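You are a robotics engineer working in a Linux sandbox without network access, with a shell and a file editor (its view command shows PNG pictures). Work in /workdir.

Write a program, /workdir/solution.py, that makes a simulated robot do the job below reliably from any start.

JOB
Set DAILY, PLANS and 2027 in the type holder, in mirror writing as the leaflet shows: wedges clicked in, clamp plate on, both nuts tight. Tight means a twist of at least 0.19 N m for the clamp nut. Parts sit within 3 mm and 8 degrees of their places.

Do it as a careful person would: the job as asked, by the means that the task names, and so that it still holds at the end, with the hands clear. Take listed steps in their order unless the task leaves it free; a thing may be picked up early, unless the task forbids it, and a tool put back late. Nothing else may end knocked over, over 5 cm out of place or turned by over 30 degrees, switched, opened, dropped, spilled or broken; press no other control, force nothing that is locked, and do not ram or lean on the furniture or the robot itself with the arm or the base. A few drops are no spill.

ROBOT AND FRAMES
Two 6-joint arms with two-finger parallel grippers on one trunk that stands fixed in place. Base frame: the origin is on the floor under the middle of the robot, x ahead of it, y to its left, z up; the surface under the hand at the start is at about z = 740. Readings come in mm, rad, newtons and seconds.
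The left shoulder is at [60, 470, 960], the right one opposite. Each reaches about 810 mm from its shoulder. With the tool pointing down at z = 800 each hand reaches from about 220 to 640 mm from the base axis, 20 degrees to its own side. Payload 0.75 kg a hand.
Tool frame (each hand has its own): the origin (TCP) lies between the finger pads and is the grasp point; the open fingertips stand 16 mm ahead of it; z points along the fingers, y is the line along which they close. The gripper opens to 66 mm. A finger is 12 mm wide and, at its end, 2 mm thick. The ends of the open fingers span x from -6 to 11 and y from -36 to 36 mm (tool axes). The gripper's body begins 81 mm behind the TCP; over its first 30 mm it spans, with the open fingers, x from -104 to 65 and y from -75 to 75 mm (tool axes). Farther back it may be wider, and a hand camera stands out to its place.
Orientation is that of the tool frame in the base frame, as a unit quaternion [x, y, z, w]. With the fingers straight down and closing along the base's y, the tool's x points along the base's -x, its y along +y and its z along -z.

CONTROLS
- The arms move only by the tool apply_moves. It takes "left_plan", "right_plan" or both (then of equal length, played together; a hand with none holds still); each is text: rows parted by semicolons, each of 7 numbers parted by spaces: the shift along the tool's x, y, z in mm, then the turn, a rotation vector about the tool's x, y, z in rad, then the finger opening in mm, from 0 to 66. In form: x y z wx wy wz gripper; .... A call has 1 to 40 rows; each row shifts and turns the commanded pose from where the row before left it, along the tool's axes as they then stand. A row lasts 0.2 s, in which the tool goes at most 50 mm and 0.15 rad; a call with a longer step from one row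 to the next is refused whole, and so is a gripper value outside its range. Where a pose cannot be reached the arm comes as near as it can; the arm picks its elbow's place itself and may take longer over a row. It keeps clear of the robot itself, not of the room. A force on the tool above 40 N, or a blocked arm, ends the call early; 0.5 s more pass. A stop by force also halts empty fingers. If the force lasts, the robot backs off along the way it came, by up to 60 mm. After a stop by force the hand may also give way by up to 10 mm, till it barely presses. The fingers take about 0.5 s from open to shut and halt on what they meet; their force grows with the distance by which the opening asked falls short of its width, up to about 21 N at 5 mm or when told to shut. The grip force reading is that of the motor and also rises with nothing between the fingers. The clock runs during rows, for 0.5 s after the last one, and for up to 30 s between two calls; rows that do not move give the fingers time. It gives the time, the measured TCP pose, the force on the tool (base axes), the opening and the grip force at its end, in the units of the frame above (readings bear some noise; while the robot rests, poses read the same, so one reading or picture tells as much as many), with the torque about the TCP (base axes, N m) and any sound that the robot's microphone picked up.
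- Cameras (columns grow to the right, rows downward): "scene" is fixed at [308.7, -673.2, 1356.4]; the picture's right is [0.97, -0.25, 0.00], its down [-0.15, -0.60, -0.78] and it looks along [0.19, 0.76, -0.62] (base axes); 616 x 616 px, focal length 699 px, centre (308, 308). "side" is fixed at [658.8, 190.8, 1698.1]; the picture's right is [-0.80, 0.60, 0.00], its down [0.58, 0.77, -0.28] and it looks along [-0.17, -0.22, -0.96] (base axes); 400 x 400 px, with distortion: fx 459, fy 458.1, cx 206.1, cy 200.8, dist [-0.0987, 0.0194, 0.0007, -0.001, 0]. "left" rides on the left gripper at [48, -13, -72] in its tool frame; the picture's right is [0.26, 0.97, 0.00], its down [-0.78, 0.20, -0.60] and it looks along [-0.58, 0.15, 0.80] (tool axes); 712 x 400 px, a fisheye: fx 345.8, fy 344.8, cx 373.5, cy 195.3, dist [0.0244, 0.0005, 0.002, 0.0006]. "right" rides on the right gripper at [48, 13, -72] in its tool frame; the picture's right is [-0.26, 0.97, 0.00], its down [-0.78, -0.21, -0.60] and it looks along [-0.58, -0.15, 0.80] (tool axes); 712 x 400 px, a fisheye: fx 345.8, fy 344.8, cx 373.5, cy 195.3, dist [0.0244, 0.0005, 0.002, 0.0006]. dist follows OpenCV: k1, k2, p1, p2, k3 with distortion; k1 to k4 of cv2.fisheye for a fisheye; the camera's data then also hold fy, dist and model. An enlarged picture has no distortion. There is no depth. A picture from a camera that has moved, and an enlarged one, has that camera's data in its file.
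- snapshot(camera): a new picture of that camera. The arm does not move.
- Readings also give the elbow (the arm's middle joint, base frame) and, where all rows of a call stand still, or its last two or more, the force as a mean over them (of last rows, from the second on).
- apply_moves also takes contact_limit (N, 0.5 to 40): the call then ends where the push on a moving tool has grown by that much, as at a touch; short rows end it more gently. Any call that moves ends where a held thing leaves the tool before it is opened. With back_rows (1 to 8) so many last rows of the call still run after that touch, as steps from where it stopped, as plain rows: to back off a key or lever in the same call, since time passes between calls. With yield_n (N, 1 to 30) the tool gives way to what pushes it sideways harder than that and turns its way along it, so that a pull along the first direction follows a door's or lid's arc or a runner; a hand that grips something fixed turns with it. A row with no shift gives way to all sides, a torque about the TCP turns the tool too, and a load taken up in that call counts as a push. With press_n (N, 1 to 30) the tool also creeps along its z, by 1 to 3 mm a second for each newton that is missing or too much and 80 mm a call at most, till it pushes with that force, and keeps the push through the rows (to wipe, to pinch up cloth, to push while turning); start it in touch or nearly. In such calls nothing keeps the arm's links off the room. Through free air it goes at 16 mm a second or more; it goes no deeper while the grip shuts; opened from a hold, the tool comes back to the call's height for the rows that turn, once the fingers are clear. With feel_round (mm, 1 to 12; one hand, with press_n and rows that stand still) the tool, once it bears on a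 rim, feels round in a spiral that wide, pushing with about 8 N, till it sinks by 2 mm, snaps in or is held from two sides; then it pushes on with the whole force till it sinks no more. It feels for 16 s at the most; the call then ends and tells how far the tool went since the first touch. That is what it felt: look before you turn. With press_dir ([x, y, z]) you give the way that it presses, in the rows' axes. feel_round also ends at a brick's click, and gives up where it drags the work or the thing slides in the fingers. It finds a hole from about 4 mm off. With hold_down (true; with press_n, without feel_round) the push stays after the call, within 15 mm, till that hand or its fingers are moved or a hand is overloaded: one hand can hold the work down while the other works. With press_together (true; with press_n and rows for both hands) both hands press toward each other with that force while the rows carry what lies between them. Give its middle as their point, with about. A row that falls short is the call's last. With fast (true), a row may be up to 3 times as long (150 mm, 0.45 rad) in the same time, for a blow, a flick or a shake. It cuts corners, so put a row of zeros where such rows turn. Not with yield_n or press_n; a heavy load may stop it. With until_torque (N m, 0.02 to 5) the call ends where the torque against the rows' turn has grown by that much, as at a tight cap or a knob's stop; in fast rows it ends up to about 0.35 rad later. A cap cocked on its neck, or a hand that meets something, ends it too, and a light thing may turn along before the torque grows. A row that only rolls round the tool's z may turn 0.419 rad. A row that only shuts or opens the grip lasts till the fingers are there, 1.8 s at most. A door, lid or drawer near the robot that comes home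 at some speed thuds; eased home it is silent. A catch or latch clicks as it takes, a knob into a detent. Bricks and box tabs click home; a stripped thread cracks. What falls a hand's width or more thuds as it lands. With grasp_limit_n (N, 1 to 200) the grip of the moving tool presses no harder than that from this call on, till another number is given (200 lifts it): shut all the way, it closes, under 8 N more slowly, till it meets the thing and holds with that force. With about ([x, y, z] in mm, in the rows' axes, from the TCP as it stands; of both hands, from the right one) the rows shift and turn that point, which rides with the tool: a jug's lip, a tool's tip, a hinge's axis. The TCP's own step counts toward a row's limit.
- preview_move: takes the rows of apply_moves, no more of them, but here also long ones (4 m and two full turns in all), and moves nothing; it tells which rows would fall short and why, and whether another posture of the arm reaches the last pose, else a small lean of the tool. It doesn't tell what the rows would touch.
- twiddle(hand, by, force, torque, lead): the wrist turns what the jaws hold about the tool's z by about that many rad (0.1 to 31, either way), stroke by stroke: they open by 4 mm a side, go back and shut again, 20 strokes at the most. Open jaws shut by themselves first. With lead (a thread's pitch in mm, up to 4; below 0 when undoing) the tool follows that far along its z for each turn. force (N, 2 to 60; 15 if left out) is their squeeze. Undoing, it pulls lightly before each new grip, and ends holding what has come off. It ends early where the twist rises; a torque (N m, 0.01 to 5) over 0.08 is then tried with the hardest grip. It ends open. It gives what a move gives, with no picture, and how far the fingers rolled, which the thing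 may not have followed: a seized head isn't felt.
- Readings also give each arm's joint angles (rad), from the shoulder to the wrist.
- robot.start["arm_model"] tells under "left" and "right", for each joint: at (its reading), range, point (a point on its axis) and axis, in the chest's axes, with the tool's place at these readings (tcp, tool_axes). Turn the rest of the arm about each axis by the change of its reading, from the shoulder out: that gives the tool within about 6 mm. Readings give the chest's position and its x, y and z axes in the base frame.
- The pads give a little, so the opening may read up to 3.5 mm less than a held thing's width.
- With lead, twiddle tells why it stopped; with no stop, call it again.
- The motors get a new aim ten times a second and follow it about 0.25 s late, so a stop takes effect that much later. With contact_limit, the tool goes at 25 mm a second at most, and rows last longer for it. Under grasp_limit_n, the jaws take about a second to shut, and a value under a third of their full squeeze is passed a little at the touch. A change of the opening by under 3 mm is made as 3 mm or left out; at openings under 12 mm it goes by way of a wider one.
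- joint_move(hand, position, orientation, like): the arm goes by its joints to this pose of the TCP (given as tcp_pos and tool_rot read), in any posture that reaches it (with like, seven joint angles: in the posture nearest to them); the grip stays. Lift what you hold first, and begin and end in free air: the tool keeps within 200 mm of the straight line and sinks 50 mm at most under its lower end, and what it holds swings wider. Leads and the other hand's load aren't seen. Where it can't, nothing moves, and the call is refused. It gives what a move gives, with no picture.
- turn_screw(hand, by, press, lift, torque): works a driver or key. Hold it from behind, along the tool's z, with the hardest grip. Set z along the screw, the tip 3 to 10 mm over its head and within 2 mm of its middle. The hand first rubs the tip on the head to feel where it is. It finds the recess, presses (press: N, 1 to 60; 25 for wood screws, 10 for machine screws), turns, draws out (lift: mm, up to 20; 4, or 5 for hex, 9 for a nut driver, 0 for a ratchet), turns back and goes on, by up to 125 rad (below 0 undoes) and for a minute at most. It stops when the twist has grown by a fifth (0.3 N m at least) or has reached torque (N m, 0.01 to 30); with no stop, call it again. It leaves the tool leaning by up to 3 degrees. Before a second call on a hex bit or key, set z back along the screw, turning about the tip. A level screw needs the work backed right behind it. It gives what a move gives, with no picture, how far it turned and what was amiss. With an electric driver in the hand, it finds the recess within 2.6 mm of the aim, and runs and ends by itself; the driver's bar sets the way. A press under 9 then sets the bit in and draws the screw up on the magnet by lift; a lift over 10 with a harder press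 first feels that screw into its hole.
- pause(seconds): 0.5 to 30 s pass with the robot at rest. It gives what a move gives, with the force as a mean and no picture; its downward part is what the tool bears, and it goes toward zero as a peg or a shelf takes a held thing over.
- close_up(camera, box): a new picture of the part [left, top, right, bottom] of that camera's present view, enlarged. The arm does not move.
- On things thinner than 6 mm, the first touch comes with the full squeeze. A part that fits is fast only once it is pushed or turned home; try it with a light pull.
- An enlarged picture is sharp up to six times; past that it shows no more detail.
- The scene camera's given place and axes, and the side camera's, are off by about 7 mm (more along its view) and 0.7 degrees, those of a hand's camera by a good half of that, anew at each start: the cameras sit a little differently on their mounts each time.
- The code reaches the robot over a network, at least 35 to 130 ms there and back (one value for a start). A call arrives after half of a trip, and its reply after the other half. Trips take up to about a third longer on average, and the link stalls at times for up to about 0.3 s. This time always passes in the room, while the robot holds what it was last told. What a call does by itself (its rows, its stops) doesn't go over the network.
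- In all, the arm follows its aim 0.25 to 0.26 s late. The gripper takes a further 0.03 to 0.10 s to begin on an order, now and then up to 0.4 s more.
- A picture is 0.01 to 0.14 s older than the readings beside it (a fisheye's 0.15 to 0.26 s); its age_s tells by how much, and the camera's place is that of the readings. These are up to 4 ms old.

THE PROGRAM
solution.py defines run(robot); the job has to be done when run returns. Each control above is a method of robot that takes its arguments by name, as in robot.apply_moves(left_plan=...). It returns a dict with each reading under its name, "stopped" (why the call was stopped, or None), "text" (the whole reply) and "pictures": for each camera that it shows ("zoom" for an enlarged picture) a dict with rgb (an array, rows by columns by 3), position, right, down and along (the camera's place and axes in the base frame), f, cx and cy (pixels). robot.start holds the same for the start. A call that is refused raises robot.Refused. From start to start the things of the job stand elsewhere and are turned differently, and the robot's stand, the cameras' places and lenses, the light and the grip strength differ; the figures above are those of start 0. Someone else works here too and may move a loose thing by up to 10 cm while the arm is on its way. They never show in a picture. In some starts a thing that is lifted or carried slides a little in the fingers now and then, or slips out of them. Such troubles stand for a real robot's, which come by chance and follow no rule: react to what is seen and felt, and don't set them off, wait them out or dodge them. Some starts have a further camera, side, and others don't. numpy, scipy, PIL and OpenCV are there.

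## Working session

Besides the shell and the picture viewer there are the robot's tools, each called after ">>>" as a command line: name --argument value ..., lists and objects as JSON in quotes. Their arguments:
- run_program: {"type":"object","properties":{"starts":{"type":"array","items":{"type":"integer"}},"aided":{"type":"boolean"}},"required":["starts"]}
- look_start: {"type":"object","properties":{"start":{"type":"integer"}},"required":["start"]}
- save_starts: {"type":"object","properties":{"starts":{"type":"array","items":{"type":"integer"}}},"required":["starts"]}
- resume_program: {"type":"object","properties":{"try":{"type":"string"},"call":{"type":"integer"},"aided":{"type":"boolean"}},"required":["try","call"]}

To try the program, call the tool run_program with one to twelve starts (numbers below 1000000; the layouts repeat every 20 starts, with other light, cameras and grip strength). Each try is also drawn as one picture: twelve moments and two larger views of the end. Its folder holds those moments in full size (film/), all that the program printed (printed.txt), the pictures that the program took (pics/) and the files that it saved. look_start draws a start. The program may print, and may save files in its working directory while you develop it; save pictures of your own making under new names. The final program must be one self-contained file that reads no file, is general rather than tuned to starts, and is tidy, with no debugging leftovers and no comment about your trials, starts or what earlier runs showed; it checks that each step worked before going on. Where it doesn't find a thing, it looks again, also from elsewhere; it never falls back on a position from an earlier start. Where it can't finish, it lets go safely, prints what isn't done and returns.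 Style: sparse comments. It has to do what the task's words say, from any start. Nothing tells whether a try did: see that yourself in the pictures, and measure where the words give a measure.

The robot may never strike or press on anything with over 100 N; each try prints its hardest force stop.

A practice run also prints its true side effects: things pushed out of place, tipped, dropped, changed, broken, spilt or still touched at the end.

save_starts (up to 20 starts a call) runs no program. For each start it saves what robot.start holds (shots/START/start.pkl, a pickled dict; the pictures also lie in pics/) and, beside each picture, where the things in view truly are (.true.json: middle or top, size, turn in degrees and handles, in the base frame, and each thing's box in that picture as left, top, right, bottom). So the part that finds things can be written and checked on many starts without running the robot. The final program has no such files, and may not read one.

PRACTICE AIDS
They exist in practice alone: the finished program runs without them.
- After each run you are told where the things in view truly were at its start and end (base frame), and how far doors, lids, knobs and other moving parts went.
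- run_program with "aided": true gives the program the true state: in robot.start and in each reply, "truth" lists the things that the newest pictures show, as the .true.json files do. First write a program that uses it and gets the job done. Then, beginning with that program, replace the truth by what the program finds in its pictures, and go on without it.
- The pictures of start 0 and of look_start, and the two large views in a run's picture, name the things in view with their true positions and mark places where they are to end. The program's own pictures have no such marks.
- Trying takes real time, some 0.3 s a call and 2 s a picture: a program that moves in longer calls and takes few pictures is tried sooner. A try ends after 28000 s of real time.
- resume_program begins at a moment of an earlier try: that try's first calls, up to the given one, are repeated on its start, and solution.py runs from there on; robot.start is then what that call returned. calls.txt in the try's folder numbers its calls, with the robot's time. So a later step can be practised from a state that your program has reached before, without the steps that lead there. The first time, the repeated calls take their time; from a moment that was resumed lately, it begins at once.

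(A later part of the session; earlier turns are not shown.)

```bash
cd /workdir && cat src/a_geom.py src/c_arm.py
```

```text
"""Sets DAILY / PLANS / 2027 in the type holder, wedges the rows, fits the clamp plate and tightens its nuts.

Everything is measured in the holder's frame (mm): origin on the mat under its middle, x toward the far
row, y toward the closed end of the channels, z up. The hand cameras tell each arm where it truly is.
"""
import cv2
import numpy as np
from scipy import ndimage as ndi
from scipy.linalg import block_diag
from scipy.optimize import least_squares
from scipy.spatial.transform import Rotation

ROWS = ((45.0, 'DAILY'), (0.0, 'PLANS'), (-45.0, '2027'))
FLOOR, STOP, RAIL, BED, STUD_TOP = 12.0, 18.0, 20.0, 28.0, 41.0
CHANNEL, Y_END, Y_STOP = 13.2, 80.4, -43.6
HALF_SIZE = (68.6, 92.6)
STUDS = ((-44.0, -70.7), (44.0, -70.7))
TIP = 16.0
WORKSPACE = (470.0, 0.0, 749.0)

# Outlines of the mirrored type faces, in tenths of a millimetre.
GLYPHS = {
    'D': '-94 -81 93 -82 97 -76 97 -4 82 45 57 67 20 79 -28 77 -66 60 -84 41 -94 11 / -61 -36 -61 -3 -55 16 '
         '-41 30 -22 38 30 36 53 20 63 1 64 -38 60 -43 -55 -44',
    'A': '-94 -81 92 -24 97 -17 97 21 -78 79 -92 80 -95 47 -50 34 -44 22 -45 -26 -53 -33 -95 -47 / -14 -17 -10'
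         ' 23 42 9 56 1 -8 -21',
    'I': '-93 -24 -83 -25 93 -24 97 -20 97 16 93 20 -92 20',
    'L': '-95 70 -92 -72 96 -70 95 -29 -58 -28 -61 -23 -61 71',
    'Y': '-95 -17 -18 -21 84 -79 95 -80 96 -42 33 -11 22 1 96 42 97 77 90 79 -19 17 -93 17',
    'P': '-94 -77 -58 -81 96 -79 95 26 82 58 70 71 53 77 18 79 -8 66 -31 25 -29 -23 -32 -35 -95 -38 / 2 -36 1 '
         '5 6 25 20 36 42 39 52 35 63 21 65 -32 58 -36',
    'N': '-94 -80 92 -82 97 -77 97 -35 -11 24 -38 42 92 44 97 48 97 77 -92 79 -95 38 -90 28 31 -36 38 -43 32 '
         '-46 -92 -46',
    'S': '-81 -58 -55 -79 -45 -80 -40 -75 -35 -42 -48 -36 -56 -27 -64 -6 -64 16 -53 39 -35 41 -17 22 -4 -38 10'
         ' -61 29 -71 52 -72 76 -62 91 -40 97 -12 97 21 91 50 70 71 52 75 46 71 45 38 61 28 68 13 65 -20 56 '
         '-31 38 -30 27 -16 14 43 -4 72 -27 81 -51 81 -67 75 -86 53 -95 25 -91 -35',
    '2': '-94 -65 -68 -66 -48 -56 -19 -30 17 14 34 24 55 23 66 11 63 -15 40 -27 43 -62 52 -64 66 -59 89 -38 97'
         ' -15 97 17 90 41 67 61 24 61 4 50 -20 26 -29 10 -60 -16 -63 -13 -61 65 -93 65',
    '0': '-95 -13 -79 -46 -53 -61 -31 -66 36 -66 65 -57 85 -42 96 -17 95 22 75 49 46 60 -32 61 -72 47 -86 33 '
         '-95 12 / -64 5 -56 15 -41 21 15 24 51 19 65 8 68 -2 64 -13 51 -24 -10 -29 -45 -25 -55 -20 -63 -11',
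    '7': '-94 -38 -63 -39 -30 -30 16 -7 53 20 61 21 64 16 64 -65 92 -69 97 -65 97 63 67 65 28 40 -33 10 -55 4 '
         '-92 1',
    'E': '-92 -78 96 -77 97 70 64 70 62 -35 25 -36 21 -32 20 62 8 65 -14 61 -14 -32 -18 -36 -56 -36 -61 -30 '
         '-60 76 -91 79 -95 75',
    'K': '-94 -80 95 -81 96 -41 25 -43 19 -37 97 33 97 68 89 70 52 39 23 7 10 5 -9 24 -21 27 -25 35 -58 55 -87'
         ' 80 -96 79 -96 38 -10 -22 -11 -28 -27 -41 -92 -41 -96 -48',
}


class Failed(Exception):
    pass


def rotm(v):
    return Rotation.from_rotvec(np.asarray(v, float)).as_matrix()


def rotv(R):
    return Rotation.from_matrix(R).as_rotvec()


def pose(R, p):
    T = np.eye(4)
    T[:3, :3], T[:3, 3] = R, p
    return T


def shift(x=0.0, y=0.0, z=0.0):
    return pose(np.eye(3), [x, y, z])


def flat(x, y, z=0.0, yaw=0.0):
    return pose(rotm([0, 0, yaw]), [x, y, z])


def twist(d):
    return pose(rotm(d[3:]), d[:3])


def untwist(T):
    return np.r_[T[:3, 3], rotv(T[:3, :3])]


def inv(T):
    return pose(T[:3, :3].T, -T[:3, :3].T @ T[:3, 3])


def apply(T, X):
    return np.asarray(X, float) @ T[:3, :3].T + T[:3, 3]


def yaw_of(T):
    return np.arctan2(T[1, 0] - T[0, 1], T[0, 0] + T[1, 1])


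def heading_of(tool):
    return yaw_of(tool * [1, -1, -1, 1])


def wrap(angle, period=2 * np.pi):
    return (angle + period / 2) % period - period / 2


def spread(*sigmas):
    return np.diag(np.square(np.array(sigmas, float)))


def leaning(heading, lean):
    """Tool axes for fingers that lean from straight down toward a heading (degrees), camera on the upper side."""
    down = np.diag([1.0, -1.0, -1.0])
    return rotm([0, 0, np.radians(heading)]) @ rotm([0, -np.radians(lean), 0]) @ down


def tips_at(point, R):
    return pose(R, np.asarray(point, float) - TIP * R[:, 2])
JOINTS = [0, 1, 3, 4, 5, 6]
SUBSETS = [np.array([k >> j & 1 for j in range(6)], bool) for k in range(1, 64)]
SCATTER = np.array([1.5, 2.0, 4.0, 3.0, 3.0, 3.0]) * 1e-3
LEARNING = np.array([0.5, 0.6, 0.3, 0.25, 0.25, 0.2])
STRAIGHT_ELBOW = 0.197
LOCAL_ERROR = spread(1.5, 1.5, 1.5, 0.008, 0.008, 0.008)
MIDDLE = [173, 0, 573, 400]
FINGERTIPS = np.array([0, 0, TIP])


class Interrupted(Failed):
    pass


class Arm:
    """One arm: its kinematics, an estimate of where its hand truly is, and moves that allow for its friction."""

    def __init__(self, robot, side):
        self.robot, self.side, self.sign = robot, side, 1 if side == 'right' else -1
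        model, chest = robot.start['arm_model'][side], np.array(robot.start['chest position'])
        self.at, self.limits = np.array(model['at'])[JOINTS], np.array(model['range'])[JOINTS]
        self.points, self.axes = np.array(model['point'])[JOINTS] + chest, np.array(model['axis'])[JOINTS]
        self.axes /= np.linalg.norm(self.axes, axis=1, keepdims=True)
        self.home = pose(Rotation.from_matrix(np.transpose(model['tool_axes'])).as_matrix(), model['tcp'] + chest)
        self.read(robot.start)
        self.command, self.asked = self.chain(self.q), self.opening
        self.mount = inv(self.command) @ stated_pose(robot.start['pictures'][side])
        # How far a joint's command has to lead it when it rises and when it falls.
        self.rising, self.falling = np.array([[6, -7, -2, 6, 2, 5], [-6, -38, -20, -2, -3, -5]]) * 1e-3
        self.way = np.ones(6)
        # Joint offsets, the holder's place and yaw in the base frame, and a local error of the tool.
        self.state = np.r_[np.zeros(6), WORKSPACE, np.zeros(7)]
        self.cov = block_diag(spread(0.008, 0.008, 0.012, 0.03, 0.025, 0.04), spread(10, 10, 4, 0.03), LOCAL_ERROR)
        self.last_look = self.command

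    def read(self, reply):
        self.reply, self.opening = reply, reply[self.side + '_opening']
        q = np.array(reply[self.side + '_joint angles'])[JOINTS]
        T, J = self.chain(q, True)
        self.q = q + J[:3].T @ np.linalg.solve(J[:3] @ J[:3].T + 1e3 * np.eye(3), reply[self.side + '_tcp_pos'] - T[:3, 3])

    def chain(self, q, jacobian=False):
        T, axes, points = np.eye(4), [], []
        for axis, point, R in zip(self.axes, self.points, rotm(self.axes * (q - self.at)[:, None])):
            axes.append(T[:3, :3] @ axis)
            points.append(apply(T, point))
            T = T @ pose(R, point - R @ point)
        T = T @ self.home
        return (T, np.vstack([np.cross(axes, T[:3, 3] - points).T, np.transpose(axes)])) if jacobian else T

    def inverse(self, T, q):
        q, weight = np.array(q), np.array([1, 1, 1, 200, 200, 200.0])
        for _ in range(40):
            now, J = self.chain(q, True)
            error, J = weight * np.r_[T[:3, 3] - now[:3, 3], rotv(T[:3, :3] @ now[:3, :3].T)], J * weight[:, None]
            if np.abs(error).max() < 0.005:
                break
            step = np.linalg.solve(J.T @ J + 4 * np.eye(6), J.T @ error)
            q += step * min(1, 0.3 / np.abs(step).max())
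            q[2] = max(q[2], STRAIGHT_ELBOW + 0.02)
        return q

    def tool_at(self, q, state=None):
        state = self.state if state is None else state
        return inv(flat(*state[6:10])) @ self.chain(q + state[:6]) @ twist(state[10:])

    @property
    def tool(self):
        return self.tool_at(self.q)

    def bearing(self, goal):
        """The direction from the shoulder to a pose of the tool, and roughly the wrist's roll that it takes."""
        T = flat(*self.state[6:10]) @ goal
        x, y = T[:2, 3] - self.points[0, :2]
        return np.arctan2(y, x), wrap(np.arctan2(y, x) + np.pi - heading_of(T))

    def solve(self, goal, q=None):
        if q is None:
            waist, roll = self.axes[0, 2] * np.array(self.bearing(goal))
            q = np.array([waist, 0.6, 1.2, 0, 1.2, roll])
        T, offsets = flat(*self.state[6:10]) @ goal @ inv(twist(self.state[10:])), self.state[:6]
        return self.inverse(T, q + offsets) - offsets

    def reaches(self, goal, bend=0.45):
        q = self.solve(goal)
        inside = (q > self.limits[:, 0] + 0.08) & (q < self.limits[:, 1] - 0.08)
        return inside.all() and q[2] > STRAIGHT_ELBOW + bend and np.abs(untwist(inv(goal) @ self.tool_at(q))).max() < 0.1

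    def send(self, commands, **options):
        rows = []
        for T in commands:
            whole = untwist(inv(self.command) @ T)
            n = int(max(np.linalg.norm(whole[:3]) / 49, np.linalg.norm(whole[3:]) / 0.148)) + 1
            for k in range(n):
                row = np.round(untwist(inv(self.command) @ T) / (n - k), 5)
                self.command = self.command @ twist(row)
                rows.append(' '.join('%.5f' % v for v in row) + ' %.1f' % self.asked)
        for k in range(0, len(rows), 40):
            self.read(self.robot.apply_moves(**{self.side + '_plan': '; '.join(rows[k:k + 40])}, **options))
            if self.reply['stopped'] or 'out of reach' in self.reply['text']:
                self.command = self.chain(self.at_ease())
                raise Interrupted(self.reply['stopped'] or 'a pose was out of reach')

    def load(self, q):
        """Sag and friction of the two joints at the shoulder grow with the hand's distance from it."""
        lever = np.linalg.norm((self.chain(q)[:3, 3] - self.points[0])[:2]) / 600
        return np.array([lever, lever, 1, 1, 1, 1])

    def at_ease(self):
        return self.q + (self.rising + self.falling) / 2 * self.load(self.q)

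    def anchor(self):
        """Makes the commanded pose known exactly, by one absolute move on the spot."""
        q = self.at_ease()
        self.command = self.chain(q)
        orientation = Rotation.from_matrix(self.command[:3, :3]).as_quat()
        self.read(self.robot.joint_move(hand=self.side, position=self.command[:3, 3].tolist(),
                                        orientation=orientation.tolist(), like=np.insert(q, 2, 0).tolist()))

    def follow(self, path, still=0, free=True):
        """Plays joint angles as rows. In free air, what is left of the error corrects the joints' leads."""
        if (np.abs(path - self.limits.mean(1)) > np.ptp(self.limits, axis=1) / 2).any():
            raise Failed('a pose is out of reach')
        band = (self.rising - self.falling) / 4
        lead = (self.inverse(self.command, self.q) - self.q) / self.load(self.q)
        lead = np.clip(lead, self.falling + band, self.rising - band)
        commands, before, moved = [], self.q, np.zeros(6, bool)
        for q in path:
            moving = np.abs(q - before) > 2e-5
            self.way = np.where(moving, np.sign(q - before), self.way)
            lead = np.where(moving, np.where(self.way > 0, self.rising, self.falling), lead)
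            commands.append(self.chain(q + lead * self.load(q)))
            before, moved = q, moved | moving
        self.send(commands + commands[-1:] * still)
        if free:
            change = moved * np.clip(LEARNING * (path[-1] - self.q), -0.008, 0.008)
            self.rising = self.rising + change * (self.way > 0)
            self.falling = self.falling + change * (self.way < 0)
            crossed = np.maximum(self.falling + 0.003 - self.rising, 0)
            self.rising, self.falling = self.rising + crossed * (self.way < 0), self.falling - crossed * (self.way > 0)

    def line(self, q, goal, pace):
        """Joint angles along a straight line, turning about the vertical the way round that the wrist allows."""
        start = self.tool_at(q)
        (from_side, from_roll), (to_side, to_roll) = self.bearing(start), self.bearing(goal)
        way, turn = goal[:3, 3] - start[:3, 3], to_side - from_side + from_roll - to_roll
        tilt = rotv((rotm([0, 0, turn]) @ start[:3, :3]).T @ goal[:3, :3])
        n = int(max(np.linalg.norm(way) / pace, (abs(turn) + np.linalg.norm(tilt)) / 0.1)) + 3
        path = []
        for s in np.arange(1, n + 1) / n:
            s = s * s * (3 - 2 * s)
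            q = self.solve(pose(rotm([0, 0, s * turn]) @ start[:3, :3] @ rotm(s * tilt), start[:3, 3] + s * way), q)
            path.append(q)
        return path

    def go(self, *goals, pace=22.0, free=True):
        path = [self.q]
        for goal in goals:
            path += self.line(path[-1], goal, pace)
        self.follow(path[1:], 1, free)

    def miss(self, goal, point, q=None):
        now = self.tool if q is None else self.tool_at(q)
        return np.r_[apply(goal, point) - apply(now, point), np.degrees(rotv(goal[:3, :3] @ now[:3, :3].T))]

    def step(self, goal, point, tolerance, free=True):
        """A short move by those joints that are worth moving; tolerance is in mm and degrees at the point."""
        exact = self.solve(goal, self.q)
        J = np.stack([self.miss(goal, point, exact + 1e-3 * e) for e in np.eye(6)], 1) * 1e3 / np.c_[tolerance]
        options = []
        for subset in SUBSETS:
            q = self.q.copy()
            q[subset] = exact[subset] - np.linalg.lstsq(J[:, subset], J[:, ~subset] @ (q - exact)[~subset], None)[0]
            scatter = subset * SCATTER * np.where((q - self.q) * self.way < 0, 1.6, 1)
            options.append((np.square(J @ (q - exact)).sum() + np.square(J * scatter).sum(), q))
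        change = min(options, key=lambda option: option[0])[1] - self.q
        n = int(np.clip(np.abs(change).max() / 0.016, 2, 7)) + 1
        self.follow([self.q + change * k / n for k in range(1, n + 1)], 0, free)

    def settle(self, goal, point, tolerance, tries=5):
        for _ in range(tries):
            if (np.abs(self.miss(goal, point)) <= tolerance).all():
                break
            self.step(goal, point, tolerance)
        return np.abs(self.miss(goal, point) / tolerance).max()

    def grip(self, opening):
        self.asked = opening
        self.send([self.command] * 2)

    def look(self, box=None):
        reply = self.robot.close_up(camera=self.side, box=box) if box else self.robot.snapshot(camera=self.side)
        picture, now = reply['pictures']['zoom' if box else self.side], self.chain(self.q)
        moved = untwist(inv(self.last_look) @ now)
        kept = np.exp(-0.03 - np.linalg.norm(moved[:3]) / 150 - np.linalg.norm(moved[3:]) / 0.6)
        scale = np.r_[np.ones(10), np.full(6, kept)]
        self.state, self.cov, self.last_look = self.state * scale, self.cov * np.outer(scale, scale), now
        self.cov[6:, 6:] += block_diag(spread(0.3, 0.3, 0, 0.002), (1 - kept ** 2) * LOCAL_ERROR)
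        view = View(picture, self.tool @ self.mount)
        view.cover_fingers(self.tool, self.opening)
        return view

    def register(self, view):
        """Corrects the estimate of the hand's pose by the holder's edges in a view; False if they don't fit."""
        steps = np.diag(np.sqrt(np.diag(self.cov))) * 0.01
        J = np.stack([untwist(self.tool @ inv(self.tool_at(self.q, self.state + s))) / s.sum() for s in steps], 1)
        expected = J @ self.cov @ J.T
        per_mm = view.picture['f'] / view.camera[2, 3]
        fits = [view.fit(HOLDER, np.eye(4), 4 * expected, 'light', int(per_mm * mm) + 2, HOLDER_BARS)
                for mm in ((4, 10) if np.trace(expected[:2, :2]) < 30 else (10, 18))]
        T, cov, count, share = max(fits, key=lambda fit: fit[2])
        if count < 60 or share < 0.4:
            return False
        gain = self.cov @ J.T @ np.linalg.inv(expected + 6 * cov + spread(0.15, 0.15, 0.3, 0.006, 0.006, 0.002))
        self.state = self.state + gain @ untwist(T)
        self.cov = (np.eye(16) - gain @ J) @ self.cov
        view.camera = self.tool @ self.mount
        return True

    def calibrate(self, view):
        """Finds the camera's true place on the hand from the two fingertips against a bright ground."""
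        self.mount = inv(self.chain(self.q)) @ stated_pose(view.picture)
        view.camera = self.tool @ self.mount
        dark = cv2.GaussianBlur(view.picture['rgb'].max(2), (0, 0), 1)
        level = np.percentile(dark[view.covered > 0], 30)
        dark = (dark < level + 0.2 * (np.median(dark[view.covered == 0]) - level)).astype(np.uint8)
        labels = cv2.connectedComponents(cv2.morphologyEx(dark, cv2.MORPH_OPEN, np.ones((5, 5), np.uint8)))[1]
        tips, found = np.array([(6, s * (self.opening / 2 + 0.2), TIP) for s in (-1, 1)]), []
        for s, tip in zip((-1, 1), tips):
            rows, columns = np.nonzero(labels == view.sample(labels, view.pixels([tip + [-3, 6 * s, -26]], self.tool), 0))
            k = (rows + 0.5 * s * columns).argmin()
            found.append((columns[k], rows[k]))
        fit = least_squares(lambda d: (view.pixels(tips - d, self.tool) - found).ravel(), np.zeros(3))
        if np.abs(fit.fun).max() > 6 or np.linalg.norm(fit.x) > 12:
            return False
        self.mount = shift(*fit.x) @ self.mount
        view.camera = self.tool @ self.mount
        return True
```

```bash
cd /workdir && cat src/b_vision.py
```

```text
class Edges:
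    """Points along edges, each with its direction and the side on which the even face lies."""

    def __init__(self, segments, step):
        X, along, inward, hiding = [], [], [], []
        for a, b, *flag in segments:
            a, b = np.array(a, float), np.array(b, float)
            length = np.linalg.norm(b - a)
            n, d = max(1, int(round(length / step))), (b - a) / length
            X += [a + (b - a) * (k + 0.5) / n for k in range(n)]
            along += [d] * n
            inward += [[-d[1], d[0], 0]] * n
            hiding += [bool(flag)] * n
        self.X, self.along, self.inward, self.hiding = map(np.array, (X, along, inward, hiding))


def loop(points, z):
    points = [(x, y, z) for x, y in points]
    return list(zip(points, points[1:] + points[:1]))


def rectangle(x0, x1, y0, y1):
    return np.array([(x0, y0), (x1, y0), (x1, y1), (x0, y1)], float)


def circle(x, y, r, n=24):
    a = np.arange(n) * 2 * np.pi / n
    return np.c_[np.cos(a), np.sin(a)] * r / np.cos(np.pi / n) + [x, y]


def holder_model(bevel=0.95, side=68.6, end=92.6, bed=-54.8):
    rails = [(-side, -45 - CHANNEL), (-45 + CHANNEL, -CHANNEL), (CHANNEL, 45 - CHANNEL), (45 + CHANNEL, side)]
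    bars = [(a, b, Y_STOP, Y_END, RAIL) for a, b in rails]
    bars += [(-side, side, Y_END, end, RAIL), (-side - 0.5, side + 0.5, -end - 0.5, bed, BED)]
    segments = []
    for x0, x1, y0, y1, z in bars:
        segments += loop(rectangle(x0 + bevel, x1 - bevel, y0 + bevel, y1 - bevel), z)
    segments += loop(rectangle(-side + 0.5, side - 0.5, bed, Y_STOP - bevel), STOP)
    for x, _ in ROWS:
        outline = rectangle(x - CHANNEL, x + CHANNEL, Y_STOP, Y_END)
        segments += loop(outline, FLOOR)
        for k, (a, b) in enumerate(loop(outline, 0)):
            z = (RAIL if k else STOP) - bevel
            segments.append(((*a[:2], z), (*b[:2], z), 'hiding'))
    bars.append((-side, side, bed, Y_STOP, STOP))
    return Edges(segments, 2.5), np.array([[(x0, y0, 0), (x1, y1, z)] for x0, x1, y0, y1, z in bars], float)


HOLDER, HOLDER_BARS = holder_model()


def tone(rgb, name):
    r, g, b = np.moveaxis(rgb.astype(np.float32), -1, 0)
    return {'light': lambda: 0.3 * r + 0.5 * g + 0.2 * b, 'grey': lambda: np.minimum(np.minimum(r, g), b),
            'red': lambda: np.maximum(r - 1.6 * g + 0.4 * b, 0), 'green': lambda: np.maximum(g - r + 15, 0)}[name]()


class Kind:
    """A sort of part: its box, and the bright outline on top by which it is found."""

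    def __init__(self, name, size, top, shade, outlines, period=2 * np.pi):
        self.name, self.size, self.top, self.shade, self.period = name, np.array(size, float), top, shade, period
        self.outlines = []
        for k, points in enumerate(outlines):
            anticlockwise = cv2.contourArea(points.astype(np.float32), True) > 0
            self.outlines.append(points if anticlockwise == (k == 0) else points[::-1])
        self.edges = Edges([s for o in self.outlines for s in loop(o, top)], 1.0 if size[1] < 50 else 2.0)
        self.reach = self.size[:2] / 2 + (-1.3 if name in GLYPHS else 2.5)
        step = 0.7 if size[1] < 50 else 2.0
        self.grid = np.mgrid[-self.reach[0]:self.reach[0]:step, -self.reach[1]:self.reach[1]:step].reshape(2, -1).T
        canvas = np.zeros((1400, 1400), np.float32)
        cv2.fillPoly(canvas, [np.round(o[:, ::-1] * 10 + 700).astype(np.int32) for o in self.outlines], 1.0)
        self.area, self.centroid = canvas.sum() / 100, (np.argwhere(canvas).mean(0) - 700) / 10
        self.pattern = ndi.map_coordinates(cv2.GaussianBlur(canvas, (0, 0), 5), (self.grid * 10 + 700).T, order=1)

    def corners(self, pad=0.0):
        half = self.size[:2] / 2 + pad
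        rim = rectangle(-half[0], half[0], -half[1], half[1])
        rim = np.vstack([np.linspace(a, b, 4, endpoint=False) for a, b in zip(rim, np.roll(rim, -1, 0))])
        return np.vstack([np.c_[rim, np.full(len(rim), z)] for z in (0, self.top)])


KINDS = {name: Kind(name, (25, 25 if name.isdigit() else 20, 29), 31.0, 'light',
                    [np.array(part.split(), float).reshape(-1, 2) / 9.9 for part in text.split('/')],
                    np.pi if name in 'INS0' else 2 * np.pi) for name, text in GLYPHS.items()}
KINDS['wedge'] = Kind('wedge', (25, 22, 16), 16.0, 'red', [rectangle(-12.5, 12.5, -11, 11)], np.pi)
KINDS['nut'] = Kind('nut', (24, 24, 10), 10.0, 'grey', [circle(0, 0, 12, 48), circle(0, 0, 3.1, 16)], 1e-6)
KINDS['plate'] = Kind('plate', (64, 124, 4), 4.0, 'green',
                      [rectangle(-31.9, 31.9, -61.9, 61.9), circle(14, 44, 3.7), circle(14, -44, 3.7)])
KNOB = np.array([2.0, 0.0])


def likeness(samples, pattern, seen=None):
    weight = np.ones(samples.shape) if seen is None else seen.astype(float)
    total = weight.sum(-1, keepdims=True) + 1e-9
    a = (samples - (samples * weight).sum(-1, keepdims=True) / total) * weight
    b = (pattern - (pattern * weight).sum(-1, keepdims=True) / total) * weight
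    return (a * b).sum(-1) / np.sqrt((a * a).sum(-1) * (b * b).sum(-1) + 1e-6)


class View:
    """A picture, its camera's pose in the holder's frame, and a mask of what is covered in it."""

    def __init__(self, picture, camera):
        self.picture, self.camera = picture, camera
        self.covered = np.zeros(picture['rgb'].shape[:2], np.uint8)
        self.tones = {}

    def tone(self, name):
        if name not in self.tones:
            self.tones[name] = tone(self.picture['rgb'], name)
        return self.tones[name]

    def pixels(self, X, T=np.eye(4)):
        p = self.picture
        x, y, z = np.moveaxis(apply(inv(self.camera) @ T, X), -1, 0)
        if p.get('model') == 'fisheye':
            r = np.hypot(x, y) + 1e-9
            t = np.arctan2(r, z)
            scale = t * np.polyval([*p['dist'][::-1], 1], t * t) / r
        else:
            scale = 1 / np.maximum(z, 1e-3)
        return np.stack([p['cx'] + p['f'] * x * scale, p['cy'] + p.get('fy', p['f']) * y * scale], -1) - 0.5

    def sample(self, image, u, outside=None):
        if outside is None:
            return ndi.map_coordinates(image, [u[..., 1], u[..., 0]], order=1, mode='nearest')
        return ndi.map_coordinates(image, [u[..., 1], u[..., 0]], order=0, cval=outside)

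    def seen(self, u):
        return self.sample(self.covered, u, 1) == 0

    def cover(self, X, T):
        u = np.clip(self.pixels(X, T), -4000, 4000).astype(np.int32)
        cv2.fillConvexPoly(self.covered, cv2.convexHull(u), 1)

    def cover_fingers(self, tool, opening):
        for sign in (-1, 1):
            corners = np.array([(24, 60, -52), (22, 25, -45), (7, 1, 17), (6, -0.5, 17), (-7, -0.5, 17),
                                (-32, 2, -50), (-20, 70, -50), (24, 60, -52)], float)
            corners[:, 1] = sign * (corners[:, 1] + opening / 2)
            X = np.vstack([np.linspace(a, b, 10) for a, b in zip(corners, corners[1:])])
            outline = [np.clip(self.pixels(X, tool), -4000, 4000).astype(np.int32)]
            cv2.fillPoly(self.covered, outline, 1)
            cv2.polylines(self.covered, outline, True, 1, int(self.picture['f'] / 35))

    def plan(self, shade, z, centre, half, scale):
        """The picture as seen from above at a height; rows run along x and columns along y."""
        steps = np.arange(-half, half, 1 / scale)
        X = np.stack([*np.meshgrid(centre[0] + steps, centre[1] + steps, indexing='ij'),
                      np.full((len(steps),) * 2, z)], -1)
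        u = self.pixels(X)
        return self.sample(self.tone(shade), u), self.seen(u), X

    def profiles(self, edges, keep, T, shade, reach, falling):
        """For each edge point, how much each offset along its normal looks like the end of the even face."""
        X = edges.X[keep]
        u = self.pixels(X, T)
        t = self.pixels(X + 0.2 * edges.along[keep], T) - u
        t /= np.linalg.norm(t, axis=1, keepdims=True) + 1e-9
        n = np.c_[-t[:, 1], t[:, 0]]
        n *= np.sign(((u - self.pixels(X + 0.2 * edges.inward[keep], T)) * n).sum(1, keepdims=True))
        offsets = np.arange(-reach - 7, reach + 3.1, 0.5)
        line = u[:, None] + n[:, None] * offsets[:, None]
        values = sum(self.sample(self.tone(shade), line + k * t[:, None]) for k in (-1.5, 0, 1.5)) / 3
        slope = ndi.gaussian_filter1d(values, 1.2, axis=1, order=1) * 2
        inside = np.roll(values, 6, 1)
        strength = (-slope if falling else np.abs(slope)) / (inside + 25)
        before = np.roll(ndi.maximum_filter1d(np.abs(slope), 6, axis=1), 8, 1) / (inside + 25)
        peak = (strength >= np.roll(strength, 1, 1)) & (strength > np.roll(strength, -1, 1))
        score = np.clip((strength - 1.2 * before - 0.008) / (0.08 if falling else 0.03), 0, 1) * peak
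        seen = self.seen(line)
        score *= seen & (np.abs(offsets) <= reach) & (inside > 0.3 * np.percentile(values[seen], 90) if seen.any() else 0)
        a, c = np.roll(strength, 1, 1), np.roll(strength, -1, 1)
        exact = offsets + 0.25 * (a - c) / np.minimum(a - 2 * strength + c, -1e-9)
        return u, n, offsets, np.where(peak, exact, offsets), score

    def fit(self, edges, T, prior, shade, reach, bars=None):
        """Refines a pose on edges. Returns it, its covariance, and the number and share of points that agree."""
        information, d = np.linalg.inv(prior), np.zeros(6)
        steps = np.diag([0.01] * 3 + [1e-4] * 3)
        for k, radius in enumerate([reach] + [r for r in (10, 7, 5, 3.5, 2.5, 2.5) if r < reach]):
            now = T @ twist(d)
            keep = np.ones(len(edges.X), bool) if bars is None else in_sight(edges, (inv(now) @ self.camera)[:3, 3], bars)
            u, n, offsets, exact, score = self.profiles(edges, keep, now, shade, radius, bars is None)
            expected, width = np.zeros(len(u)), radius / 2
            if k == 0 and reach > 6:
                expected, width = n @ best_shift(n, offsets, score, reach), 4.0
            best = (score * np.exp(-0.5 * ((offsets - expected[:, None]) / width) ** 2)).argmax(1)
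            rows = np.arange(len(u))
            found, trust = u + n * exact[rows, best, None], score[rows, best]
            error = expected - exact[rows, best]
            for _ in range(3):
                def residual(e):
                    return ((self.pixels(edges.X[keep], T @ twist(e)) - found) * n).sum(1)
                r = residual(d)
                J = np.stack([(residual(d + s) - r) / s.sum() for s in steps], 1)
                w = trust / (1 + (error / (0.7 * width)) ** 2) ** 2 / max(3.0, width ** 2)
                total = (J.T * w) @ J + information
                d = d - np.linalg.solve(total, (J.T * w) @ r + information @ d)
                error = residual(d)
        agree = int(((np.abs(error) < 1.2) & (trust > 0.3)).sum())
        return T @ twist(d), np.linalg.inv(total), agree, agree / max(1, self.seen(u).sum())

    def likeness(self, kind, T):
        u = self.pixels(np.c_[kind.grid, np.full(len(kind.grid), kind.top)], T)
        seen = self.seen(u)
        return likeness(self.sample(self.tone(kind.shade), u), kind.pattern, seen) if seen.mean() > 0.25 else 0.0

    def refine(self, kind, T, prior, reach=10):
        """The pose of a part near T, and how like the part the picture is there."""
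        T = self.fit(kind.edges, T, prior, kind.shade, reach)[0]
        return T, self.likeness(kind, T)

    def detect(self, kinds, centre, half, base=0.0):
        """Upright parts of kinds that share a tone and a height, as (kind, pose, likeness)."""
        shade, scale = kinds[0].shade, 2.0
        image, seen, X = self.plan(shade, base + kinds[0].top, centre, half, scale)
        size = int(scale * (8 + min(kinds[0].size[:2]))) | 1
        local = cv2.dilate(image, np.ones((size, size), np.uint8))
        mask = (image > 0.6 * local) & (local > 45) & seen
        _, _, stats, centroids = cv2.connectedComponentsWithStats(mask.astype(np.uint8))
        found = []
        for area, (column, row) in zip(stats[1:, 4] / scale ** 2, centroids[1:]):
            middle, guesses = X[0, 0, :2] + np.array([row, column]) / scale, []
            for kind in (k for k in kinds if 0.55 < area / k.area < 1.6):
                yaws = np.arange(-kind.period / 2, kind.period / 2, 0.08)
                turns = np.array([rotm([0, 0, a])[:2, :2] for a in yaws])
                points = np.einsum('aij,nj->ain', turns, kind.grid - kind.centroid) + (middle - X[0, 0, :2])[:, None]
                scores = likeness(ndi.map_coordinates(image, np.moveaxis(points, 1, 0) * scale, order=1), kind.pattern)
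                for k in {scores.argmax(), (scores.argmax() + len(yaws) // 2) % len(yaws)}:
                    guesses.append((scores[k], kind, flat(*(middle - turns[k] @ kind.centroid), base, yaws[k])))
            guesses = sorted((g for g in guesses if g[0] > 0.55), key=lambda g: -g[0])[:3]
            fits = [(kind, *self.refine(kind, T, spread(2, 2, 4, 0.01, 0.01, 0.1), 6)) for _, kind, T in guesses]
            if fits and max(f[2] for f in fits) > 0.82:
                found.append(max(fits, key=lambda f: f[2]))
        return found

    def find_holder(self, centre, half=190):
        """The rough pose at which a bright rectangle of the holder's size lies on a dark ground."""
        image, seen, X = self.plan('light', RAIL, centre, half, 0.5)
        image, seen = np.log(image + 10) * seen, seen.astype(np.float32)
        grid = np.moveaxis(np.mgrid[-130:131:2, -130:131:2], 0, -1)
        found = []
        for yaw in np.radians(np.arange(-45, 46, 3)):
            local = grid @ rotm([0, 0, yaw])[:2, :2]
            contrasts = []
            for axis, sign in ((0, -1), (0, 1), (1, -1), (1, 1)):
                beyond = sign * local[..., axis] - HALF_SIZE[axis]
                band = (np.abs(beyond) < 12) & (np.abs(local[..., 1 - axis]) < HALF_SIZE[1 - axis])
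                inner, outer = ((band & side).astype(np.float32) for side in (beyond < 0, beyond > 0))
                a, n, b, m = (cv2.filter2D(i, -1, k / k.sum(), borderType=cv2.BORDER_CONSTANT)
                              for k in (inner, outer) for i in (image, seen))
                contrasts.append((a / (n + 1e-3) - b / (m + 1e-3)) * (np.minimum(n, m) > 0.25))
            score = np.mean(contrasts, 0) + np.min(contrasts, 0)
            best = np.unravel_index(score.argmax(), score.shape)
            found.append((score[best], flat(*X[best][:2], 0, yaw)))
        score, T = max(found, key=lambda f: f[0])
        return T if score > 0.9 else None


def in_sight(edges, eye, bars):
    ray = eye - edges.X
    behind = (ray * edges.inward).sum(1) < 0
    ray = np.where(np.abs(ray) < 1e-9, 1e-9, ray)[:, None]
    a, b = (bars[:, 0] + 0.05 - edges.X[:, None]) / ray, (bars[:, 1] - 0.05 - edges.X[:, None]) / ray
    blocked = (np.maximum(a, b).min(2) > np.maximum(np.minimum(a, b).max(2), 0)).any(1)
    return np.where(edges.hiding, behind, ~blocked)


def best_shift(normals, offsets, score, reach):
    score = ndi.gaussian_filter1d(ndi.maximum_filter1d(score, 5, axis=1), 2.5, axis=1)
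    shifts = np.mgrid[-reach:reach + 1, -reach:reach + 1].reshape(2, -1).T
    index = np.clip(np.round((shifts @ normals.T - offsets[0]) * 2).astype(int), 0, len(offsets) - 1)
    votes = score[np.arange(len(normals)), index].sum(1)
    return shifts[(votes * (1 - 0.15 * (shifts ** 2).sum(1) / reach ** 2)).argmax()]


def stated_pose(picture):
    R = Rotation.from_matrix(np.stack([picture[k] for k in ('right', 'down', 'along')], 1)).as_matrix()
    return pose(R, picture['position'])
```

```bash
cd /workdir && cat src/d_job.py dev/e3.py dev/build.py dev/tail.py
```

```text
TYPE = [KINDS[name] for name in GLYPHS]
FAMILIES = (TYPE, [KINDS['wedge']], [KINDS['nut']], [KINDS['plate']])
LEAN, CARRY = 30.0, 58.0
FINE = np.array([0.8, 0.8, 1.2, 1.5, 1.0, 1.0])
FAIR = np.array([1.5, 1.5, 2.5, 2.0, 2.0, 2.0])


class Part:
    def __init__(self, kind, T):
        self.kind, self.pose, self.fitted = kind, T, False

    @property
    def xy(self):
        return self.pose[:2, 3]


class Job:
    def __init__(self, robot):
        self.robot = robot
        self.right, self.left = Arm(robot, 'right'), Arm(robot, 'left')
        self.parts, self.rows = [], [[] for _ in ROWS]

    def other(self, arm):
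        return self.left if arm is self.right else self.right

    def stance(self, arm, lean=LEAN):
        return leaning(90 * arm.sign, lean)

    def travel(self, arm, goal, height=None):
        """Up, across and down to a pose of the tool, whose TCP stays at least at the given height on the way."""
        now = arm.tool
        height = max(height or CARRY + 32, min(now[2, 3], goal[2, 3]))
        stops = [shift(z=height - T[2, 3]) @ T for T in (now, goal) if T[2, 3] < height - 3]
        arm.go(*stops, goal)

    def park(self, arm):
        goal = tips_at([-70, -290 * arm.sign, 140], self.stance(arm))
        if np.linalg.norm(arm.tool[:3, 3] - goal[:3, 3]) > 40:
            self.travel(arm, goal)

    def take_bearings(self, arm):
        self.park(self.other(arm))
        for x, y in ((-10, -30), (-40, 40), (-30, -110), (50, -80), (-100, 0)):
            self.travel(arm, tips_at([x, y * arm.sign, 170], self.stance(arm)))
            found = arm.look().find_holder([x, y * arm.sign])
            if found is None:
                continue
            holder = flat(*arm.state[6:10]) @ found
            arm.state[6:10] = *holder[:3, 3], yaw_of(holder)
            arm.asked = 44
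            arm.go(tips_at([0, -15 * arm.sign, 100], self.stance(arm)))
            if arm.calibrate(arm.look([243, 20, 503, 280])) and arm.register(self.look(arm)):
                return
        raise Failed('the type holder was not found')

    def look(self, arm, box=None, held=None):
        view = arm.look(box)
        for part in self.parts:
            if part.fitted:
                view.cover(part.kind.corners(1.5), part.pose)
        if held:
            view.cover(held[0].corners(3), arm.tool @ held[1])
        return view

    def note(self, view, centre, half):
        for family in FAMILIES:
            for kind, T, _ in view.detect(family, centre, half):
                if T[0, 3] < 195:
                    self.parts = [p for p in self.parts if p.fitted or np.linalg.norm(p.xy - T[:2, 3]) > 15]
                    self.parts.append(Part(kind, T))

    def survey(self, arm):
        arm.asked = 66
        for x, y in ((-12, 190), (-12, 285), (115, 215)):
            self.travel(arm, tips_at([x, -y * arm.sign, 150], self.stance(arm)))
            self.note(arm.look(MIDDLE), [x, -y * arm.sign], 150)

    def pick(self, arm, part):
        kind = part.kind
        local = tips_at([0, 3 * arm.sign, 18], self.stance(arm))
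        arm.asked = 46
        self.travel(arm, shift(z=32) @ part.pose @ local)
        view = arm.look()
        found = [f for f in view.detect(TYPE, part.xy, 40) if f[0] is kind]
        if not found:
            raise Failed('lost sight of ' + kind.name)
        T = found[0][1]
        part.pose = flat(*T[:3, 3], wrap(yaw_of(T), kind.period))
        goal = part.pose @ local
        arm.settle(shift(z=22) @ goal, FINGERTIPS, FAIR)
        arm.step(shift(z=5) @ goal, FINGERTIPS, FAIR)
        arm.settle(goal, FINGERTIPS, FINE * [1.3, 1.3, 1, 1, 1.5, 1.5])
        tool = arm.tool
        arm.grip(0)
        if not 20 < arm.opening < 27:
            raise Failed('no grip')
        held = inv(tool) @ part.pose
        across = held[:3, 0] * np.sign(held[1, 0])
        held = pose(rotm(np.cross(across, [0, 1, 0])) @ held[:3, :3], held[:3, 3] * [1, 0, 1])
        return held

    def check_hold(self, arm, kind, held):
        view = self.look(arm, held=(kind, held))
        known = arm.register(view)
        bare = View(view.picture, view.camera)
        T, alike = bare.refine(kind, arm.tool @ held, spread(1, 3, 3, 0.03, 0.01, 0.03), 14)
        if alike < 0.8:
            raise Failed('part not seen in hand')
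        if not known:
            raise Failed('holder not seen')
        return inv(arm.tool) @ T

    def insert(self, arm, part, held, x, y):
        kind = part.kind
        self.travel(arm, flat(x, y, CARRY - 6) @ inv(held))
        held = self.check_hold(arm, kind, held)
        tilted = pose(rotm([0, -np.radians(7), 0]), [0, 0, 0]) @ shift(x=12.5)
        wall = x - CHANNEL
        edge = apply(held, [-12.5, 0, 0])
        arm.settle(shift(wall + 3.5, y, 47) @ tilted @ inv(held), edge, FAIR)
        arm.settle(shift(wall + 3.5, y, 26) @ tilted @ inv(held), edge, FAIR, 2)
        held = self.check_hold(arm, kind, held)
        edge = apply(held, [-12.5, 0, 0])
        arm.settle(shift(wall + 3.5, y, 23) @ tilted @ inv(held), edge, FINE * [1.3, 2, 1.2, 1.5, 1.5, 1])
        arm.step(shift(wall + 3, y, 17) @ tilted @ inv(held), edge, FAIR, False)
        arm.step(shift(wall - 1, y, 16) @ tilted @ inv(held), edge, FAIR, False)
        arm.step(flat(x - 1.5, y, FLOOR + 0.5) @ inv(held), edge, FINE, False)
        held = self.check_hold(arm, kind, held)
        part.pose = arm.tool @ held
        if part.pose[2, 3] > FLOOR + 4:
            raise Failed('not seated')
        arm.grip(34)
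        part.pose, part.fitted = flat(x, part.pose[1, 3], FLOOR), True
        arm.go(shift(z=35) @ arm.tool, pace=10)

    def inspect_row(self, arm, index):
        view = self.look(arm)
        arm.register(view)
        bare = View(view.picture, view.camera)
        bare.cover_fingers(arm.tool, arm.opening)
        for part in self.rows[index]:
            T, alike = bare.refine(part.kind, part.pose, spread(1, 3, 2, 0.01, 0.01, 0.04), 14)
            if alike > 0.8:
                part.pose = flat(ROWS[index][0], T[1, 3], FLOOR)

    def close_row(self, index):
        arm, x, row = self.right, ROWS[index][0], self.rows[index]
        self.park(self.left)
        start = row[-1].pose[1, 3] - row[-1].kind.size[1] / 2
        end = Y_END - sum(part.kind.size[1] for part in row)
        for heading, lean in ((90, 28), (75, 28), (65, 30), (62, 33), (62, 36)):
            R = leaning(heading, lean)
            if arm.reaches(tips_at([x, end - 3, 22], R)):
                break
        front = np.array([6, 0, TIP])

        def at(y, z):
            return pose(R, np.array([x, y, z]) - R @ front)
        arm.asked = 0
        self.travel(arm, at(start - 8, 55))
        arm.register(self.look(arm))
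        arm.settle(at(start - 8, 46), front, FAIR)
        arm.settle(at(start - 7, 28), front, FAIR)
        arm.go(at(end - 4, 27), pace=5)
        arm.step(at(end + 2.5, 27), front, FAIR, False)
        arm.go(at(end - 7, 30), at(end - 7, 65), pace=10)
        y = Y_END
        for part in row:
            part.pose = flat(x, y - part.kind.size[1] / 2, FLOOR)
            y -= part.kind.size[1]
        self.inspect_row(arm, index)

    def slot(self, arm, index, kind):
        row, x, half = self.rows[index], ROWS[index][0], kind.size[1] / 2
        top = row[-1].pose[1, 3] - row[-1].kind.size[1] / 2 - 11 if row else Y_END - 7
        for y in np.arange(top - half, Y_STOP + half + 6, -2.0):
            if arm.reaches(tips_at([x, y + 3 * arm.sign, 30], self.stance(arm)), 0.5):
                return y

    def set_type(self, index, name):
        kind = KINDS[name]
        part = min((p for p in self.parts if p.kind is kind and not p.fitted), key=lambda p: p.xy[1])
        arm = self.right if part.xy[1] < 0 else self.left
        y = self.slot(arm, index, kind)
        if y is None:
            self.close_row(index)
            y = self.slot(arm, index, kind)
        if y is None:
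            self.park(self.other(arm))
            self.put_down(arm, part, self.pick(arm, part), flat(-45, 0, FLOOR))
            arm = self.other(arm)
            y = self.slot(arm, index, kind)
        self.park(self.other(arm))
        self.insert(arm, part, self.pick(arm, part), ROWS[index][0], y)
        self.rows[index].append(part)

    def work(self):
        for arm in (self.left, self.right):
            arm.anchor()
        for arm in (self.left, self.right):
            self.take_bearings(arm)
            self.survey(arm)
        for index, (_, word) in enumerate(ROWS):
            for name in word[::-1]:
                self.set_type(index, name)
            self.close_row(index)


def run(robot):
    try:
        Job(robot).work()
    except (Failed, robot.Refused) as trouble:
        print('Not done:', trouble)
def experiment(job):
    R = job.robot
    def lead(arm, tag): say(tag, 'lead', np.round((arm.inverse(arm.command, arm.q) - arm.q) * 1e3), 'tip', apply(arm.tool, FINGERTIPS), arm.reply[arm.side + '_contact_force'], arm.reply[arm.side + '_moment'])
    for a in (job.left, job.right): a.rising, a.falling = np.array([[6, -7, -2, 6, 2, 5], [-6, -38, -20, -2, -3, -5]]) * 1e-3
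    job.park(job.right)
    arm = job.left; part = next(p for p in job.parts if p.kind.name == 'plate'); kind = part.kind
    Rg = leaning(22, 30)
    local = tips_at([KNOB[0] + 3.5 * np.cos(np.radians(22)), 3.5 * np.sin(np.radians(22)), 9], Rg)
    arm.asked = 36
    goal = shift(z=45) @ part.pose @ local
    swing = arm.go
    swing(pose(goal[:3, :3], [-30, 230, 150])); arm.go(shift(z=60) @ goal, goal)
    view = arm.look(); T, alike = view.refine(kind, part.pose, spread(4, 4, 4, 0.01, 0.01, 0.03), 20)
    part.pose = flat(*T[:3, 3], yaw_of(T)); goal = part.pose @ local
    arm.settle(shift(z=18) @ goal, FINGERTIPS, FAIR); arm.step(shift(z=5) @ goal, FINGERTIPS, FAIR); arm.settle(goal, FINGERTIPS, FAIR * [.8, .8, .5, 1, 1, 1], 3)
    tool = arm.tool; arm.grip(0)
    held = inv(tool) @ part.pose
    held = shift(y=-apply(held, [*KNOB, 10])[1]) @ held
    arm.go(shift(z=90) @ arm.tool)
    goal = flat(0, -56.7, 62, -np.pi / 2) @ inv(held)
    swing(pose(goal[:3, :3], [-60, 220, 110]))
    arm.go(shift(z=15) @ goal, goal)
    def check(held):
        view = job.look(arm, held=(kind, held)); arm.register(view)
        bare = View(view.picture, view.camera); bare.cover_fingers(arm.tool, arm.opening)
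        T, alike = bare.refine(kind, arm.tool @ held, spread(2, 2, 2, 0.03, 0.03, 0.04), 14)
        return inv(arm.tool) @ T
    held = check(held)
    tol = np.array([0.7, 0.7, 1.5, 1, 1, 0.5]); mid = lambda: apply(held, [14, 0, 0])
    arm.settle(flat(0, -56.7, 46, -np.pi / 2) @ inv(held), mid(), FAIR)
    held = check(held); R.close_up(camera='left', box=MIDDLE)
    arm.settle(flat(0, -56.7, 43, -np.pi / 2) @ inv(held), mid(), tol)
    arm.step(flat(0, -56.7, 37, -np.pi / 2) @ inv(held), mid(), tol, False)
    held = check(held)
    arm.step(flat(0, -56.7, 29, -np.pi / 2) @ inv(held), mid(), tol, False)
    held = check(held)
    CHECK[COUNT[0]] = dump(job)
    arm.grip(30); arm.go(shift(z=50) @ arm.tool); part.pose, part.fitted = flat(0, -56.7, 28, -np.pi / 2), True
    check(inv(arm.tool) @ part.pose)
    job.park(arm)
"""build.py [--final] [--exp file] [--resume RUN CALL]"""
import sys,glob,pickle,zlib,base64
a=sys.argv
s='\n\n'.join(open(f).read() for f in sorted(glob.glob('/workdir/src/*.py')))
if '--final' not in a:
    r=None
    if '--resume' in a:
        i=a.index('--resume'); c=int(a[i+2]); C=pickle.load(open(f'/workdir/runs/{a[i+1]}/log.pkl','rb'))['check']
        r=(c,base64.b64encode(zlib.compress(C[c])).decode())
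    s+='\nRESUME=%r\nQUIET=%r\n'%(r,open('/workdir/dev/quiet.txt').read().split())
    if '--exp' in a: s+=open(a[a.index('--exp')+1]).read()
    elif r: s+='def experiment(job): job.work()\n'
    s+=open('/workdir/dev/tail.py').read()
open('/workdir/solution.py','w').write(s); compile(s,'solution.py','exec')


# ---- dev hooks ----
import pickle, time, traceback, base64, zlib, io
np.set_printoptions(precision=1, suppress=True, linewidth=200, floatmode='fixed')
LOG, TEXT, COUNT, JOB, CHECK = [], [], [0], [None], {}
def say(*a):
    TEXT.append('%4d ' % COUNT[0] + ' '.join(('%.2f' % v if isinstance(v, float) else str(v)) for v in a))
def fmt(T):
    return '%s %s' % (T[:3, 3], np.degrees(rotv(T[:3, :3])))
class Proxy:
    def __init__(s, r): s.r, s.start, s.Refused = r, r.start, r.Refused
    def __getattr__(s, name):
        f = getattr(s.r, name)
        def call(**k):
            o = f(**k); COUNT[0] += 1
            LOG.append(('call', COUNT[0], name, k, {a: b for a, b in o.items() if a != 'pictures'}))
            extra = [l for l in o.get('text', '').split('\n') if l and not l.startswith(('t:', 'left_', 'right_', 'chest', 'left joints', 'right joints'))]
            if o.get('stopped') or (extra and name not in ('snapshot', 'close_up')): say('  >>', name, o.get('stopped'), '|'.join(extra)[:400])
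            return o
        return call
def hook(cls, name, before=None, after=None):
    f = getattr(cls, name, None)
    if f is None: return
    def g(s, *a, **k):
        m = before(s, *a, **k) if before else None
        o = f(s, *a, **k)
        if after: after(s, m, o, *a, **k)
        return o
    setattr(cls, name, g)
def _fb(s, path, still=0, free=True): return s.q.copy(), s.rising.copy(), s.falling.copy()
def _fa(s, m, o, path, still=0, free=True):
    LOG.append(('follow', COUNT[0], s.side, dict(q0=m[0], rising=m[1], falling=m[2], path=np.array(path), q=s.q.copy(), qc=s.inverse(s.command, s.q), way=s.way.copy(), free=free, asked=s.asked, opening=s.opening)))
    T = s.tool; G = s.tool_at(path[-1])
    say('   mv', s.side[0], len(path), 'tip', apply(T, FINGERTIPS), 'err', apply(T, FINGERTIPS) - apply(G, FINGERTIPS), 'dq', np.round((s.q - path[-1]) * 1e3).astype(int), '' if free else 'C')
hook(Arm, 'follow', _fb, _fa)
def _la(s, m, o, box=None):
    if not hasattr(s, 'm0'): s.m0 = inv(s.chain(s.q)) @ stated_pose(o.picture)
    dd = stated_pose(o.picture)[:3, 3] - (s.chain(s.q) @ s.m0)[:3, 3]
    say('  look', s.side[0], box or '', dd if np.abs(dd).max() > 0.35 else '')
    LOG.append(('look', COUNT[0], s.side, dict(camera=o.camera.copy(), mount=s.mount.copy(), q=s.q.copy(), state=s.state.copy(), cov=s.cov.copy(), opening=s.opening, box=box)))
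hook(Arm, 'look', None, _la)
FITS = []
hook(View, 'fit', None, lambda s, m, o, edges, *a, **k: FITS.append(o) if edges is HOLDER else None)
def _ra(s, m, o, view, *a, **k):
    T = s.tool; b = max(FITS, key=lambda f: f[2]) if FITS else (0, 0, 0, 0.0); FITS.clear()
    LOG.append(('reg', COUNT[0], s.side, dict(camera=view.camera.copy(), covered=np.packbits(view.covered), ok=o, fit=b, q=s.q.copy(), before=m, after=T, mount=s.mount.copy())))
    say('  reg', s.side[0], o, b[2], float(b[3]), 'd', apply(T, FINGERTIPS) - apply(m, FINGERTIPS), np.degrees(rotv(T[:3, :3] @ m[:3, :3].T)))
hook(Arm, 'register', lambda s, *a, **k: s.tool, _ra)
hook(Arm, 'calibrate', None, lambda s, m, o, v: say('  cal', s.side, o, s.mount[:3, 3]))
hook(Arm, 'grip', None, lambda s, m, o, g, *a, **k: say('  grip', s.side[0], g, s.opening, s.reply[s.side + '_gripper_force']))
hook(Arm, 'settle', None, lambda s, m, o, *a, **k: say('   settled', float(o)) if o > 1 else None)
DEPTH = [0]
def _db(s, *a, **k): DEPTH[0] += 1
def _da(s, m, o, *a, **k):
    DEPTH[0] -= 1
    if o: say('  det', '; '.join('%s %s %.0f %.2f' % (f[0].name, f[1][:3, 3], np.degrees(yaw_of(f[1])), f[2]) for f in o))
hook(View, 'detect', _db, _da)
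hook(View, 'refine', None, lambda s, m, o, kind, T, *a, **k: None if DEPTH[0] else say('  fit', kind.name, fmt(o[0]), 'moved', o[0][:3, 3] - T[:3, 3], float(o[1])))
def dump(job):
    def plain(o):
        if isinstance(o, Kind): return ('@kind', o.name)
        if isinstance(o, Part): return ('@part', next(i for i, p in enumerate(allparts) if p is o))
        if isinstance(o, Arm): return ('@arm', o.side)
        if isinstance(o, list): return [plain(v) for v in o]
        if isinstance(o, tuple): return tuple(plain(v) for v in o)
        if isinstance(o, dict): return {k: plain(v) for k, v in o.items()}
        return o
    allparts = list(job.parts)
    skip = ('robot', 'reply', 'left', 'right')
    d = lambda o: {k: plain(v) for k, v in vars(o).items() if k not in skip}
    return pickle.dumps(dict(job=d(job), parts=[d(p) for p in allparts], left=d(job.left), right=d(job.right)))
def load(blob, robot):
    S = pickle.loads(blob); job = Job.__new__(Job); job.robot = robot
    parts = [Part.__new__(Part) for _ in S['parts']]; job.left, job.right = Arm.__new__(Arm), Arm.__new__(Arm)
    def rich(o):
        if isinstance(o, tuple) and len(o) == 2 and isinstance(o[0], str) and o[0][:1] == '@':
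            return KINDS[o[1]] if o[0] == '@kind' else parts[o[1]] if o[0] == '@part' else getattr(job, o[1])
        if isinstance(o, list): return [rich(v) for v in o]
        if isinstance(o, tuple): return tuple(rich(v) for v in o)
        if isinstance(o, dict): return {k: rich(v) for k, v in o.items()}
        return o
    for o, d in [(job, S['job']), (job.left, S['left']), (job.right, S['right'])] + list(zip(parts, S['parts'])): vars(o).update(rich(d))
    for a in (job.left, job.right): a.robot = robot; a.read(robot.start)
    return job
def mark(name):
    def before(s, *a, **k):
        JOB[0] = s
        say('==', name, *[getattr(v, 'side', getattr(getattr(v, 'kind', v), 'name', v)) for v in a if not isinstance(v, np.ndarray)])
        try: CHECK[COUNT[0]] = dump(s)
        except Exception as e: say('nodump', e)
    return before
for _n, _f in list(vars(Job).items()):
    if callable(_f) and _n[0] != '_' and _n not in QUIET: hook(Job, _n, mark(_n))
_run = run
def run(robot):
    P = Proxy(robot); t0 = time.time()
    try:
        if RESUME:
            COUNT[0] = RESUME[0]
            JOB[0] = load(zlib.decompress(base64.b64decode(RESUME[1])), P); experiment(JOB[0])
        elif 'experiment' in globals(): experiment(Job(P))
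        else: _run(P)
    except Exception:
        say(traceback.format_exc()); print(traceback.format_exc()[-200:])
    finally:
        try: CHECK[COUNT[0]] = dump(JOB[0])
        except Exception as e: say('nodump', e)
        pickle.dump(dict(log=LOG, check=CHECK), open('log.pkl', 'wb')); open('log.txt', 'w').write('\n'.join(TEXT) + '\n')
        print('calls', COUNT[0], 'real %.0f cpu %.0f' % (time.time() - t0, time.process_time()))
```

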